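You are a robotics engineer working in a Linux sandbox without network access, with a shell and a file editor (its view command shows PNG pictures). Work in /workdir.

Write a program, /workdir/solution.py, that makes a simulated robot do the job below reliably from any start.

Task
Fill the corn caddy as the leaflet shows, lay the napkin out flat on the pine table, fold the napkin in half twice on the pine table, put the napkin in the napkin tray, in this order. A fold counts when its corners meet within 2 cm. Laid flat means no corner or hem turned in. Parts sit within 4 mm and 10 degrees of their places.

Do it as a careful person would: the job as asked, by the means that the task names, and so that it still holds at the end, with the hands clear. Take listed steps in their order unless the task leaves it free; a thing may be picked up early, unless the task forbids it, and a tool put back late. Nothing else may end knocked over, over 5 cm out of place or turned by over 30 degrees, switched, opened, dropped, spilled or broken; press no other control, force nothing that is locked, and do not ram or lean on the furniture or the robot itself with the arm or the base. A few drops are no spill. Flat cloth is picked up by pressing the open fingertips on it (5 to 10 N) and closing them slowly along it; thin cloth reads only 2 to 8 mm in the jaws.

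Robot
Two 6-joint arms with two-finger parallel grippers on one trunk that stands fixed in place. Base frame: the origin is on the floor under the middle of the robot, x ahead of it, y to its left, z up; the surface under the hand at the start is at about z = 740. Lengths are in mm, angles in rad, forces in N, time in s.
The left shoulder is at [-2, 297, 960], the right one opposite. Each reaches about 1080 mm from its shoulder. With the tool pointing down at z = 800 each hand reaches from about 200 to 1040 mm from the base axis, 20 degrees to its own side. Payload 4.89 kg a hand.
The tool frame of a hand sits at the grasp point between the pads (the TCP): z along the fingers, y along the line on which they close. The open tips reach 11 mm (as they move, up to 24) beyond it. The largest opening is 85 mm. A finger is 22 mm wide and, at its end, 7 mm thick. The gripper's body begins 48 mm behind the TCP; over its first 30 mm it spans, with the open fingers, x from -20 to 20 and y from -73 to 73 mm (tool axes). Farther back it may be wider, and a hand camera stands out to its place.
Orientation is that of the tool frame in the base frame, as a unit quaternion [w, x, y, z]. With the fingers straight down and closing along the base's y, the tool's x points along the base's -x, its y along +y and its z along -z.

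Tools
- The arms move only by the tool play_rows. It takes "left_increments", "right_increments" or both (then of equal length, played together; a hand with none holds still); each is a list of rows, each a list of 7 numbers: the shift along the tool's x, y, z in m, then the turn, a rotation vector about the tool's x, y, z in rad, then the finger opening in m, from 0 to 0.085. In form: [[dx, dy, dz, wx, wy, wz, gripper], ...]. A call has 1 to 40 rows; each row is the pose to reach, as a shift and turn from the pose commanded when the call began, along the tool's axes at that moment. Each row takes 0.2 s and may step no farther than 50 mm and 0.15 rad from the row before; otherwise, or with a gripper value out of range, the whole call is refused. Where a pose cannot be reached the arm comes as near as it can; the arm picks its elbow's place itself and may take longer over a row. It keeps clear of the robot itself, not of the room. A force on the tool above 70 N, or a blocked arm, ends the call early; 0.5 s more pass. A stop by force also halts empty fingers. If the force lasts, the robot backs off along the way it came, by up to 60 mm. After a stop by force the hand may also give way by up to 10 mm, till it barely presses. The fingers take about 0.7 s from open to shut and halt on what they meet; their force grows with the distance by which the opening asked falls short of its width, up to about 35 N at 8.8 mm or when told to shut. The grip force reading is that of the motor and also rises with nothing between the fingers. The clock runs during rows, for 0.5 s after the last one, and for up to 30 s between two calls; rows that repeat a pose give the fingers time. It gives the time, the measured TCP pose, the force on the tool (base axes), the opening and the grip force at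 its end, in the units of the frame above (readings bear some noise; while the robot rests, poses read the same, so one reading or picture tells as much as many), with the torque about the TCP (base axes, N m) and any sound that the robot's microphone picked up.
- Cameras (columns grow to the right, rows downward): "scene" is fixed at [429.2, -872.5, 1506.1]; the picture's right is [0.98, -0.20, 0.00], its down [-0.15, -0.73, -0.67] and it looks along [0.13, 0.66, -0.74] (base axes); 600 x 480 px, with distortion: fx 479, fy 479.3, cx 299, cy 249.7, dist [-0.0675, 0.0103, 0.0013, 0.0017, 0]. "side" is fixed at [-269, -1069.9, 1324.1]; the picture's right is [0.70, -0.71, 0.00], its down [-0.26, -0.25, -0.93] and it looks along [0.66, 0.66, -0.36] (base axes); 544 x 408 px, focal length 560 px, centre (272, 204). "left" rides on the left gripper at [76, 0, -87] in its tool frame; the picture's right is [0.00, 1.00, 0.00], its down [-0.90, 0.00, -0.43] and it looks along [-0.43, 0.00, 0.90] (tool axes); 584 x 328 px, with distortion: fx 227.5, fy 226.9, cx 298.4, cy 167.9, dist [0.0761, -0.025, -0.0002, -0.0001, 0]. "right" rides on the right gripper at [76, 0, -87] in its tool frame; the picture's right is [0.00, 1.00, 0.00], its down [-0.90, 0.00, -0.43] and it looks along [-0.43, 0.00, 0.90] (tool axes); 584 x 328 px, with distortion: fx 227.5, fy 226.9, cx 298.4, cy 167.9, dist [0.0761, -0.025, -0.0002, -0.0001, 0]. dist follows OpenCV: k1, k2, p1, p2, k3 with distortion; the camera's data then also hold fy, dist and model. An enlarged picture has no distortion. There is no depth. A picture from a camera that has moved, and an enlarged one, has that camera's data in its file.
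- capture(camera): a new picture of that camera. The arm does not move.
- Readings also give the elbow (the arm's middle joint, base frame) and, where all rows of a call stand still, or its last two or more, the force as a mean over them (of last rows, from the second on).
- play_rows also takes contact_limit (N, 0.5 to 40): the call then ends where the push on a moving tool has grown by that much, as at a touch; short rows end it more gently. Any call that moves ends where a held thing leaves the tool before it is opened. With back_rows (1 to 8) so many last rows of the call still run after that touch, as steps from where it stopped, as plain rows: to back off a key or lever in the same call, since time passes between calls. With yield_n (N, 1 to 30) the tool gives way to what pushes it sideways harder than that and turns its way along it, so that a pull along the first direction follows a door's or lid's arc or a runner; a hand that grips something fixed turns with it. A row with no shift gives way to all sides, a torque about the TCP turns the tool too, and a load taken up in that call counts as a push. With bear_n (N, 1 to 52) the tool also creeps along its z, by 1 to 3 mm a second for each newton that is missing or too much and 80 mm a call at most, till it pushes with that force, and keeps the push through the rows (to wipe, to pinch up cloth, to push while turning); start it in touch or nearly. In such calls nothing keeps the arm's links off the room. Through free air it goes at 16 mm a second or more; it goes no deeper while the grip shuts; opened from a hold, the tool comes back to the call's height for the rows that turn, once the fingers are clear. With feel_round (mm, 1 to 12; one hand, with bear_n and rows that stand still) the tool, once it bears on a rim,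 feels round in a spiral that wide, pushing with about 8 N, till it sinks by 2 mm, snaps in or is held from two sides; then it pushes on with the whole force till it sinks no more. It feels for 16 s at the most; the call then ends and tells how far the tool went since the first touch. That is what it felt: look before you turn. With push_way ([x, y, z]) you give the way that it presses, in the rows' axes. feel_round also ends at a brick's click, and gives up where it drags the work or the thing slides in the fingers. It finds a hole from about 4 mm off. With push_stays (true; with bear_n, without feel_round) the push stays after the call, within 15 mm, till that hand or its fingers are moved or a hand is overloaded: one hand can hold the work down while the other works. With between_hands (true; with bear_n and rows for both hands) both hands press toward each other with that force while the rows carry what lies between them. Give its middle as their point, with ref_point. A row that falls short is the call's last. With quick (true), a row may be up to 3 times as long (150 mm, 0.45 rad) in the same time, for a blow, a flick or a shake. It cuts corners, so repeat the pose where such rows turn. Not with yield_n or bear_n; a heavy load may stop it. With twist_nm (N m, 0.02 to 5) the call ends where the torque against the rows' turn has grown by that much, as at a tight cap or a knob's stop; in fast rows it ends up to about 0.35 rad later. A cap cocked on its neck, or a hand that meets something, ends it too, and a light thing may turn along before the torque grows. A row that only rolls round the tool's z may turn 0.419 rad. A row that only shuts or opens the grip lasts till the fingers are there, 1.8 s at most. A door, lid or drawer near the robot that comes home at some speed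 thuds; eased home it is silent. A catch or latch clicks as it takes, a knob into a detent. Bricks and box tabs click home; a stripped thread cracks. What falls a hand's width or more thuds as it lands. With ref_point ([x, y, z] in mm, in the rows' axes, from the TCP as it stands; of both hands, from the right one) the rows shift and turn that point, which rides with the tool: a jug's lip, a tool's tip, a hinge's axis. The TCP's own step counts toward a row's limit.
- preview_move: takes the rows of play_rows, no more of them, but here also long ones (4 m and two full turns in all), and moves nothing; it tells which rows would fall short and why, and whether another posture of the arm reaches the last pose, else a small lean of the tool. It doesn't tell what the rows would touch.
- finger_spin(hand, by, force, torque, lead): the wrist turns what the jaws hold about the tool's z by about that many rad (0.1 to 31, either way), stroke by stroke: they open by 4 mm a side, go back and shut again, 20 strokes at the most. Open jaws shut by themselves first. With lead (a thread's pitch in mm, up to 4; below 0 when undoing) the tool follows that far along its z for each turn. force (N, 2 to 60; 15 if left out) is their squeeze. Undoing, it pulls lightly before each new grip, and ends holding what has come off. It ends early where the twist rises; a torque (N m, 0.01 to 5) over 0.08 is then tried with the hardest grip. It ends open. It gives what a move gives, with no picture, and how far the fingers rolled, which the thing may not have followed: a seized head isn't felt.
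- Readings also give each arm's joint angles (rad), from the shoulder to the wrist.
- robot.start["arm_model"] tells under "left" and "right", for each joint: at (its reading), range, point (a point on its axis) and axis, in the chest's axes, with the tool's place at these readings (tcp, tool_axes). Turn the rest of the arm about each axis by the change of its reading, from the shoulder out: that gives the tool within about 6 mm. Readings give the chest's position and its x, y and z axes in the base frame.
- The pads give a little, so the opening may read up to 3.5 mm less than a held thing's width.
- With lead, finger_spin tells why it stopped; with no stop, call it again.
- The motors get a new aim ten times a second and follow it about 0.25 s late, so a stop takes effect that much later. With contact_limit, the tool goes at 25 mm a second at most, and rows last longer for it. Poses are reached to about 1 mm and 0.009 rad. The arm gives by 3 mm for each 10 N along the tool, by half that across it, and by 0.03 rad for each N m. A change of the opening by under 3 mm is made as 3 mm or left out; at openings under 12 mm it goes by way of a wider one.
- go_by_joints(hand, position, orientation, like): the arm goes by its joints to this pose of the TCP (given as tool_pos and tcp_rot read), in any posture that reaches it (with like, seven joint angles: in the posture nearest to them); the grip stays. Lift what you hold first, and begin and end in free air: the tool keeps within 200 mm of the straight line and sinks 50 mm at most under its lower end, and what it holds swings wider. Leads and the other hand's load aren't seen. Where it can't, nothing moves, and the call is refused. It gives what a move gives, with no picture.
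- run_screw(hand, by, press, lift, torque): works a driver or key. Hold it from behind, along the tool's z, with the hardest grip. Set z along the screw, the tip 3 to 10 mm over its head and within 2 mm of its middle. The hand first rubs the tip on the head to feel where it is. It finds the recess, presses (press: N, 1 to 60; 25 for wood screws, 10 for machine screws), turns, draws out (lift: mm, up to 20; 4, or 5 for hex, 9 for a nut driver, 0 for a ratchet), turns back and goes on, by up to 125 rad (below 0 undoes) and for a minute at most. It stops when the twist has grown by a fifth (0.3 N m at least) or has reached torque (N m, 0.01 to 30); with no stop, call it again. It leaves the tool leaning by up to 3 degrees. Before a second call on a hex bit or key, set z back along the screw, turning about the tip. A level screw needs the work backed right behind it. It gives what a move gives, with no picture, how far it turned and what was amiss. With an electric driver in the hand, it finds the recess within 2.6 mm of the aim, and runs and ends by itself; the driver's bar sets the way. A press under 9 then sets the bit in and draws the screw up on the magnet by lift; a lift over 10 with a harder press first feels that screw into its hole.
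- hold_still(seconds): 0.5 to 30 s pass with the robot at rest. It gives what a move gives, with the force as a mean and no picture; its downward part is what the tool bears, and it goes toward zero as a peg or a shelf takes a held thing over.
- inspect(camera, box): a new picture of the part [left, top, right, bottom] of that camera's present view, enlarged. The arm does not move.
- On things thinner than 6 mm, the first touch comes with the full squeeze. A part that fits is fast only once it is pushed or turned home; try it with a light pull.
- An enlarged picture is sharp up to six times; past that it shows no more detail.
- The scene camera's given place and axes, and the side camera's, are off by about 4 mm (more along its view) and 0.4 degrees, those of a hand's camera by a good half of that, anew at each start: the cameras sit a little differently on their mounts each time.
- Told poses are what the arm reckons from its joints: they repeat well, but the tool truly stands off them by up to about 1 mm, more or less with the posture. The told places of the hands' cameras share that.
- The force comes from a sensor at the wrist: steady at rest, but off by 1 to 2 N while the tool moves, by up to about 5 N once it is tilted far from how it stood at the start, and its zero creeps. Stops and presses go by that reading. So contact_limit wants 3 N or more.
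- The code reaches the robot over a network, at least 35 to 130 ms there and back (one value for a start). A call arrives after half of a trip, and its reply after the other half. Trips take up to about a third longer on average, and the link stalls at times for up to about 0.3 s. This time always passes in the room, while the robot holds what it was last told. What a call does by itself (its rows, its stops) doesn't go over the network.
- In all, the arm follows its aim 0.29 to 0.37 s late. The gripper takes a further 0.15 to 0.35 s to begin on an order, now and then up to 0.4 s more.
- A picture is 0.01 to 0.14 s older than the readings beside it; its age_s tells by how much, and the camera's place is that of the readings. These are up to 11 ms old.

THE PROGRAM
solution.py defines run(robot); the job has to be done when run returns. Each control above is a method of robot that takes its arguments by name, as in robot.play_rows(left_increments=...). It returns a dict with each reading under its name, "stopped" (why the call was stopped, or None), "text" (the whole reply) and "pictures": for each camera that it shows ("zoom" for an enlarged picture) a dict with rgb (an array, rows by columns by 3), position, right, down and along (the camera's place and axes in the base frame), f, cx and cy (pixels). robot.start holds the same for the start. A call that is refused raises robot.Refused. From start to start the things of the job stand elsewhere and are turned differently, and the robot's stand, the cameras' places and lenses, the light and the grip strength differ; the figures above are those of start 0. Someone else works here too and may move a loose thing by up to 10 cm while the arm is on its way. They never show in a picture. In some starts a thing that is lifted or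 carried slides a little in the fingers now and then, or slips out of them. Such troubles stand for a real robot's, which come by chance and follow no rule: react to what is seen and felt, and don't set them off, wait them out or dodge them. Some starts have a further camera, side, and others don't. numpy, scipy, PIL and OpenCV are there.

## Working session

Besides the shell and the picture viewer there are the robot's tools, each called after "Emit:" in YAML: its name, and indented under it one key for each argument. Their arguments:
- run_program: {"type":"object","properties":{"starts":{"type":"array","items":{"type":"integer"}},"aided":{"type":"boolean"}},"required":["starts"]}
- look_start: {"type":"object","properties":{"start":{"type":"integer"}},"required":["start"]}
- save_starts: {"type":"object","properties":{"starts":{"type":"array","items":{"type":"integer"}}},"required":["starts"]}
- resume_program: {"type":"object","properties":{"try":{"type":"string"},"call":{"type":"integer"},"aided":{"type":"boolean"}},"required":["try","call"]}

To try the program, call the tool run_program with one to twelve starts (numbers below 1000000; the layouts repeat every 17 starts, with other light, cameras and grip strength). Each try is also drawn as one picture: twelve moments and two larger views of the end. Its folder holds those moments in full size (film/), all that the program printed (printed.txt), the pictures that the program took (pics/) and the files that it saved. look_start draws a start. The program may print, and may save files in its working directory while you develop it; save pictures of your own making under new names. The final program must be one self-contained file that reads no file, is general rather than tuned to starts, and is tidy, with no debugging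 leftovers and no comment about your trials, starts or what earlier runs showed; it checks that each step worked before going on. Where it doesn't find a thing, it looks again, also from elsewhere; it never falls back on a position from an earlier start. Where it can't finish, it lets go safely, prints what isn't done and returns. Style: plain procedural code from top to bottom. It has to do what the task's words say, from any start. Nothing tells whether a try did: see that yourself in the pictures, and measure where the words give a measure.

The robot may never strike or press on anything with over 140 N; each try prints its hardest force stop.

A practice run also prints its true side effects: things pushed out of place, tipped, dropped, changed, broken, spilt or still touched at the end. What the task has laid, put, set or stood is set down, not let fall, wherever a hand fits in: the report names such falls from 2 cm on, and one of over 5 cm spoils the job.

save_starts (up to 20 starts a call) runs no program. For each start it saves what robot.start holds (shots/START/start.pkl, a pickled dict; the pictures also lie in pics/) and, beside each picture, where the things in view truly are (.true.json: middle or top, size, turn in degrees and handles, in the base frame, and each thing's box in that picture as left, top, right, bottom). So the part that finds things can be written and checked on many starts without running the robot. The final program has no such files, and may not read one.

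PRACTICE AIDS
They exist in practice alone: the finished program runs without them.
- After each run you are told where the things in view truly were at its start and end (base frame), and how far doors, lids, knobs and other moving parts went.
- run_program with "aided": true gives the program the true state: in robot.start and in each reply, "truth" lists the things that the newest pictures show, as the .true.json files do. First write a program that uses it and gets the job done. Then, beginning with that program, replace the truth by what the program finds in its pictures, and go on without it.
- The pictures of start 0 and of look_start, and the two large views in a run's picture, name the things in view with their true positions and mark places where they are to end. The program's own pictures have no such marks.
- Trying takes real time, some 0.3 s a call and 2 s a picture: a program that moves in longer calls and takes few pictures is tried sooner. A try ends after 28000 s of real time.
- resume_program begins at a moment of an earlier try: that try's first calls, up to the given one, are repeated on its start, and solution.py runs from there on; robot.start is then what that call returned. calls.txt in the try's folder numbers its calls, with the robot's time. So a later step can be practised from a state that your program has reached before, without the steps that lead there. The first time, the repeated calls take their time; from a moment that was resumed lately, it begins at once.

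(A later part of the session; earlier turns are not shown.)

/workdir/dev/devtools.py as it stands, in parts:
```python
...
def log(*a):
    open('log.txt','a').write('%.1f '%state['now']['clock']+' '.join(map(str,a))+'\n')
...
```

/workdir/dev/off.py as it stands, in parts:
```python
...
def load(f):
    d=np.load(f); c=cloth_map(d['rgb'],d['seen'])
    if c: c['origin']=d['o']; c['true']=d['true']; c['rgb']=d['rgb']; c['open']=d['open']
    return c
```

View /workdir/v/m.png

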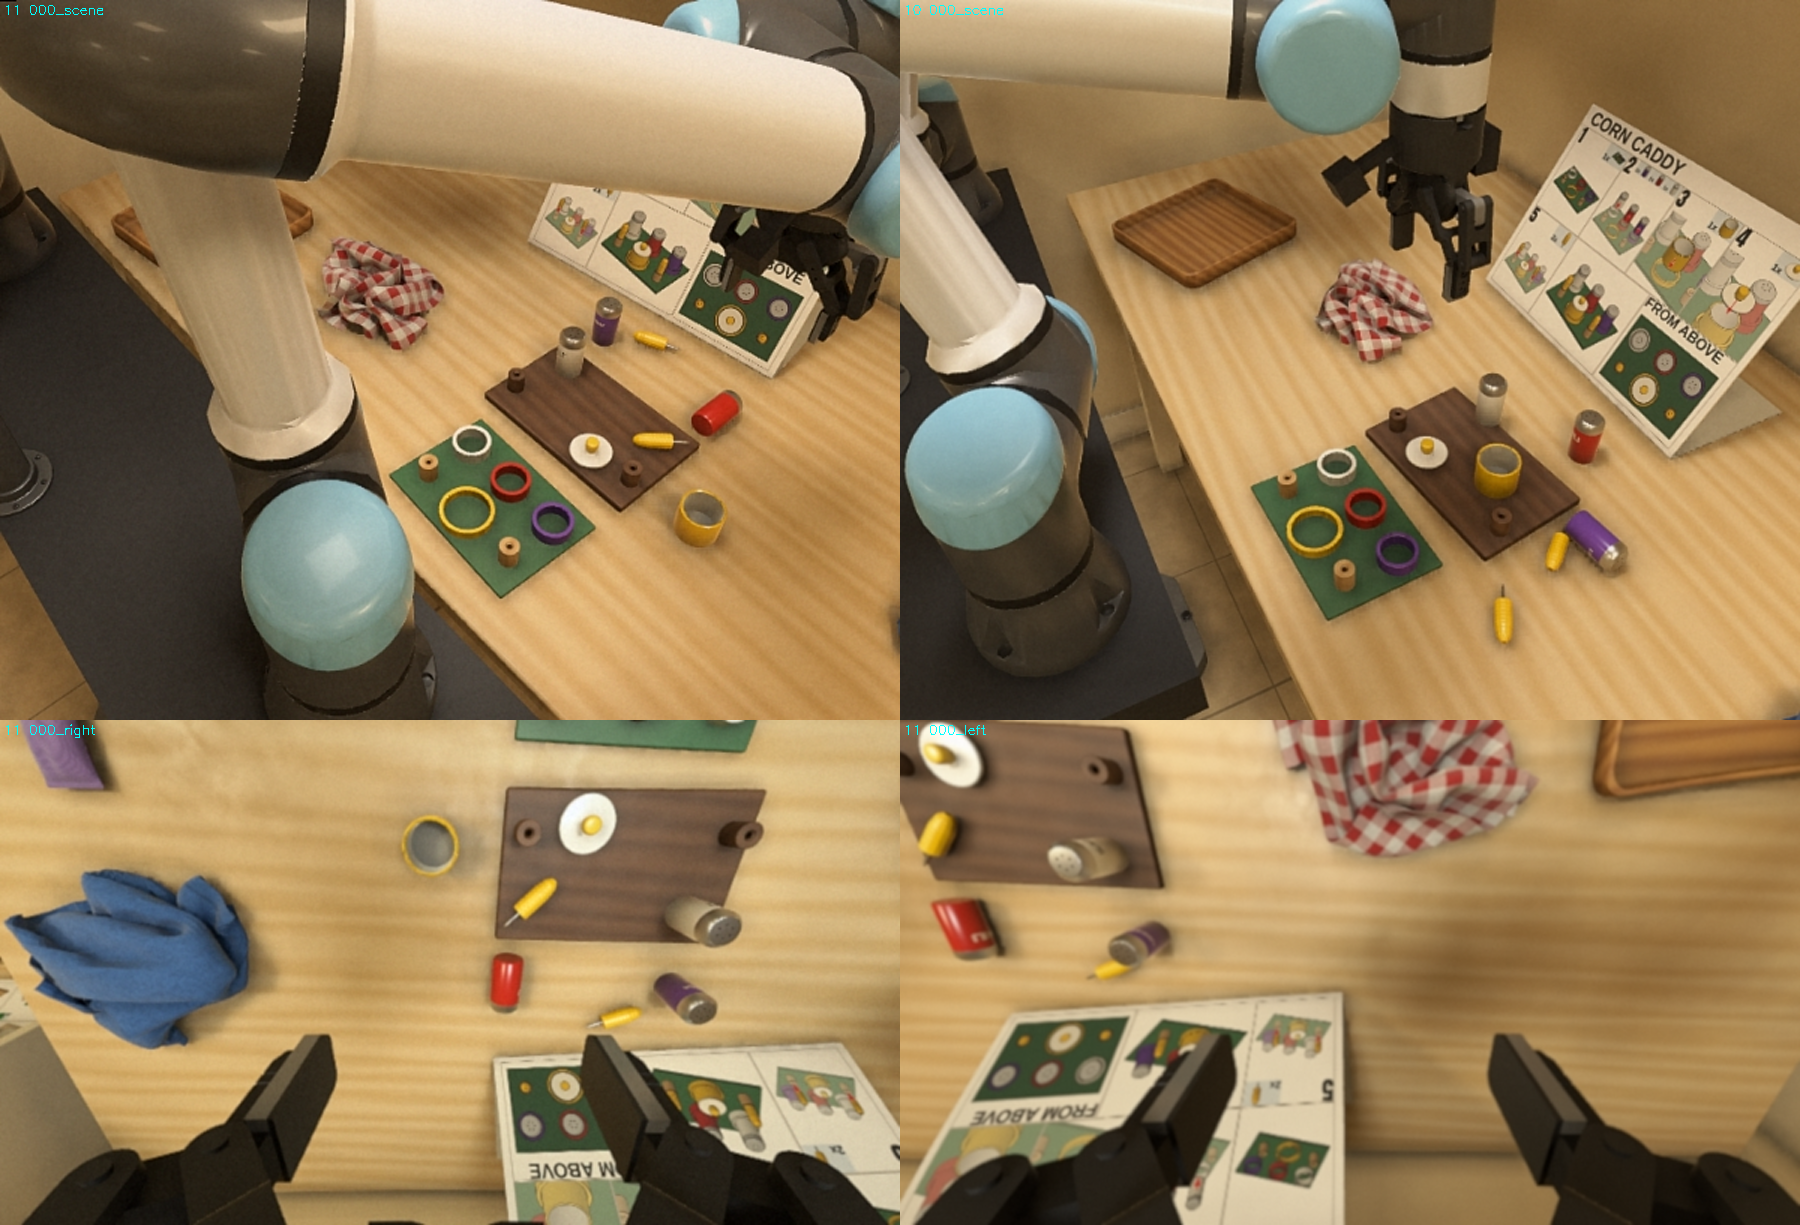

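```bash
cd /workdir && grep -h -B2 -A1 "left the tool" runs/037_start*/log.txt | cut -c1-150 | grep -v PASS | head -60; python3 - <<'E'
import glob,json,re
for s in [0,2,3,6,7,8,10,11,12,13,14,16]:
    t=json.load(open(glob.glob(f'shots/{s}/pics/*scene*.true.json')[0])); t=t if isinstance(t,list) else t.get('things',t)
    E=[x for x in t if x['name']=='pine table' and 'top' in x][0]['top'][0]-395
    l=[x for x in open(f'runs/037_start{s}/log.txt') if ' tray ' in x][0]
    print(s,E,l.strip())
E
grep -n "edge'\]\|DEPTH" src/[1-4]*.py; grep -h "pinch" runs/037_start*/log.txt | wc -l; grep -h "pinch" runs/037_start*/log.txt | grep -oE '\[[0-9.]+, [0-9.]+\]$' | tr -d '[],' | tr ' ' '\n' | awk '{print int($1)}' | sort -n | uniq -c
```

```text
330.3 pinch 40 9 [[584,96,766],[558,-213,766]] [7.1, 2.4]
332.1 stopped play_rows stopped in row 5 (left hand): the held thing left the tool; the commanded pose is now the 
332.1 LOST [[523,99,958],[501,-204,958]] [0.0, 2.0]
--
84.2 pinch 40 9 [[346,53,765],[410,-111,766]] [1.9, 4.0]
85.7 stopped play_rows stopped in row 5 (right hand): the held thing left the tool; the commanded pose is now the
85.7 LOST [[410,72,959],[461,-88,958]] [1.9, 0.0]
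--
71.5 pinch 40 9 [[595,118,767],[380,29,765]] [3.6, 2.0]
73.0 stopped play_rows stopped in row 5 (left hand): the held thing left the tool; the commanded pose is now the 
73.0 LOST [[604,82,943],[416,-38,943]] [0.0, 2.0]
--
108.5 FETCH right [367. -93.]
116.1 stopped play_rows stopped in row 6 (right hand): the held thing left the tool; the commanded pose is now the
127.0 LOST [[452,420,1050],[368,-93,1116]] [85.1, 3.2]
137.4 VIEW 5=0.22    real 516
142.9 stopped play_rows stopped in row 5 (right hand): the held thing left the tool; the commanded pose is now the
151.2 pinch 44 9 [[664,84,768],[629,-44,768]] [6.5, 10.1]
--
303.0 pinch 40 9 [[580,183,765],[565,-138,765]] [4.3, 5.2]
304.6 stopped play_rows stopped in row 5 (right hand): the held thing left the tool; the commanded pose is now the
304.6 LOST [[523,183,944],[510,-133,943]] [1.6, 0.0]
--
242.5 pinch 40 9 [[610,77,766],[583,-241,765]] [6.4, 7.2]
244.1 stopped play_rows stopped in row 4 (right hand): the held thing left the tool; the commanded pose is now the
244.1 LOST [[562,79,914],[538,-234,915]] [1.6, 0.0]
--
291.9 pinch 40 9 [[666,-13,766],[384,-31,766]] [5.2, 2.0]
293.5 stopped play_rows stopped in row 5 (left hand): the held thing left the tool; the commanded pose is now the 
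293.5 LOST [[657,-41,957],[401,-124,958]] [0.0, 2.0]
--
379.5 pinch 40 9 [[669,-4,765],[417,-27,765]] [1.6, 4.8]
380.9 stopped play_rows stopped in row 4 (right hand): the held thing left the tool; the commanded pose is now the
380.9 LOST [[664,-33,928],[433,-101,929]] [1.6, 0.0]
--
200.1 pinch 40 9 [[661,93,765],[665,-231,766]] [4.9, 4.9]
201.8 stopped play_rows stopped in row 5 (right hand): the held thing left the tool; the commanded pose is now the
201.8 LOST [[606,89,943],[610,-229,942]] [2.0, 0.0]
--
197.7 pinch 40 9 [[718,114,765],[717,-200,765]] [3.2, 4.8]
199.3 stopped play_rows stopped in row 5 (right hand): the held thing left the tool; the commanded pose is now the
199.3 LOST [[662,111,943],[659,-196,942]] [2.4, 0.0]
--
391.5 pinch 40 9 [[740,87,766],[724,-218,764]] [4.8, 0.0]
398.0 retry [[740,87,766],[719,-213,765]] [4.8, 10.4]
399.6 stopped play_rows stopped in row 4 (left hand): the held thing left the tool; the commanded pose is now the 
399.6 LOST [[688,87,929],[669,-207,927]] [0.0, 10.4]
--
205.2 pinch 40 9 [[710,20,765],[387,17,765]] [4.4, 2.0]
206.7 stopped play_rows stopped in row 4 (left hand): the held thing left the tool; the commanded pose is now the 
206.7 LOST [[702,0,886],[394,-40,886]] [0.0, 2.0]
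0 353.0 31.2 tray [517. 315.] met 0.68 [1.2 6.2] lane [585. -34.] width 440
2 353.0 31.9 tray [517. 235.] met 0.48 [3.3 5.8] lane [584. -85.] width 391
3 353.0 31.0 tray [522. 269.] met 0.64 [0.8 5.6] lane [583. -73.] width 438
6 353.0 29.9 tray [507. 289.] met 0.59 [-0.2  1.4] lane [584. -41.] width 395
7 403.0 30.9 tray [550. 273.] met 0.69 [-1.9  1.1] lane [633. -49.] width 390
8 353.0 31.8 tray [534. 239.] met 0.59 [-0.6  1.2] lane [ 582. -106.] width 382
10 253.0 34.4 tray [433. 239.] met 0.47 [-1.9  4.9] lane [ 483. -102.] width 385
11 203.0 45.4 tray [347. 338.] met 0.63 [-1.6  3.3] lane [434.  -1.] width 419
12 353.0 32.8 tray [540. 249.] met 0.68 [ 2.9 -2.7] lane [584. -86.] width 435
13 253.0 33.0 tray [442. 259.] met 0.56 [6.5 0.4] lane [482. -76.] width 434
14 253.0 30.7 tray [391. 363.] met 0.45 [2.5 0.6] lane [481.  21.] width 438
16 303.0 31.3 tray [442. 256.] met 0.50 [-0.2  6.7] lane [534. -85.] width 427
src/30_finding.py:170:            and state['edge'] - 10 < middle(item)[0] < state['edge'] + DEPTH + 5)
src/30_finding.py:173:DEPTH = 495                         # the back of the table, from this far behind its edge, belongs to the standing leaflet
src/35_survey.py:98:    covered = cells[..., 0] > state['edge'] + 15
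src/35_survey.py:124:    state['edge'] = state.get('edge') or table_edge(wide)
src/35_survey.py:126:    state['barred'][:, int((state['edge'] + DEPTH) / CELL):] = True
src/35_survey.py:144:                                        np.minimum(2 * (places[..., 0] - state['edge'] - DEPTH), 280)))
src/40_caddy.py:172:    spots = spots[(spots[:, 0] > state['edge'] + 95) & (dist(spots, ARM_AXIS['right']) > 310)]
135
     12 0
     32 1
    104 2
     31 3
     50 4
     12 5
     14 6
      9 7
      3 8
      1 9
      2 10
```

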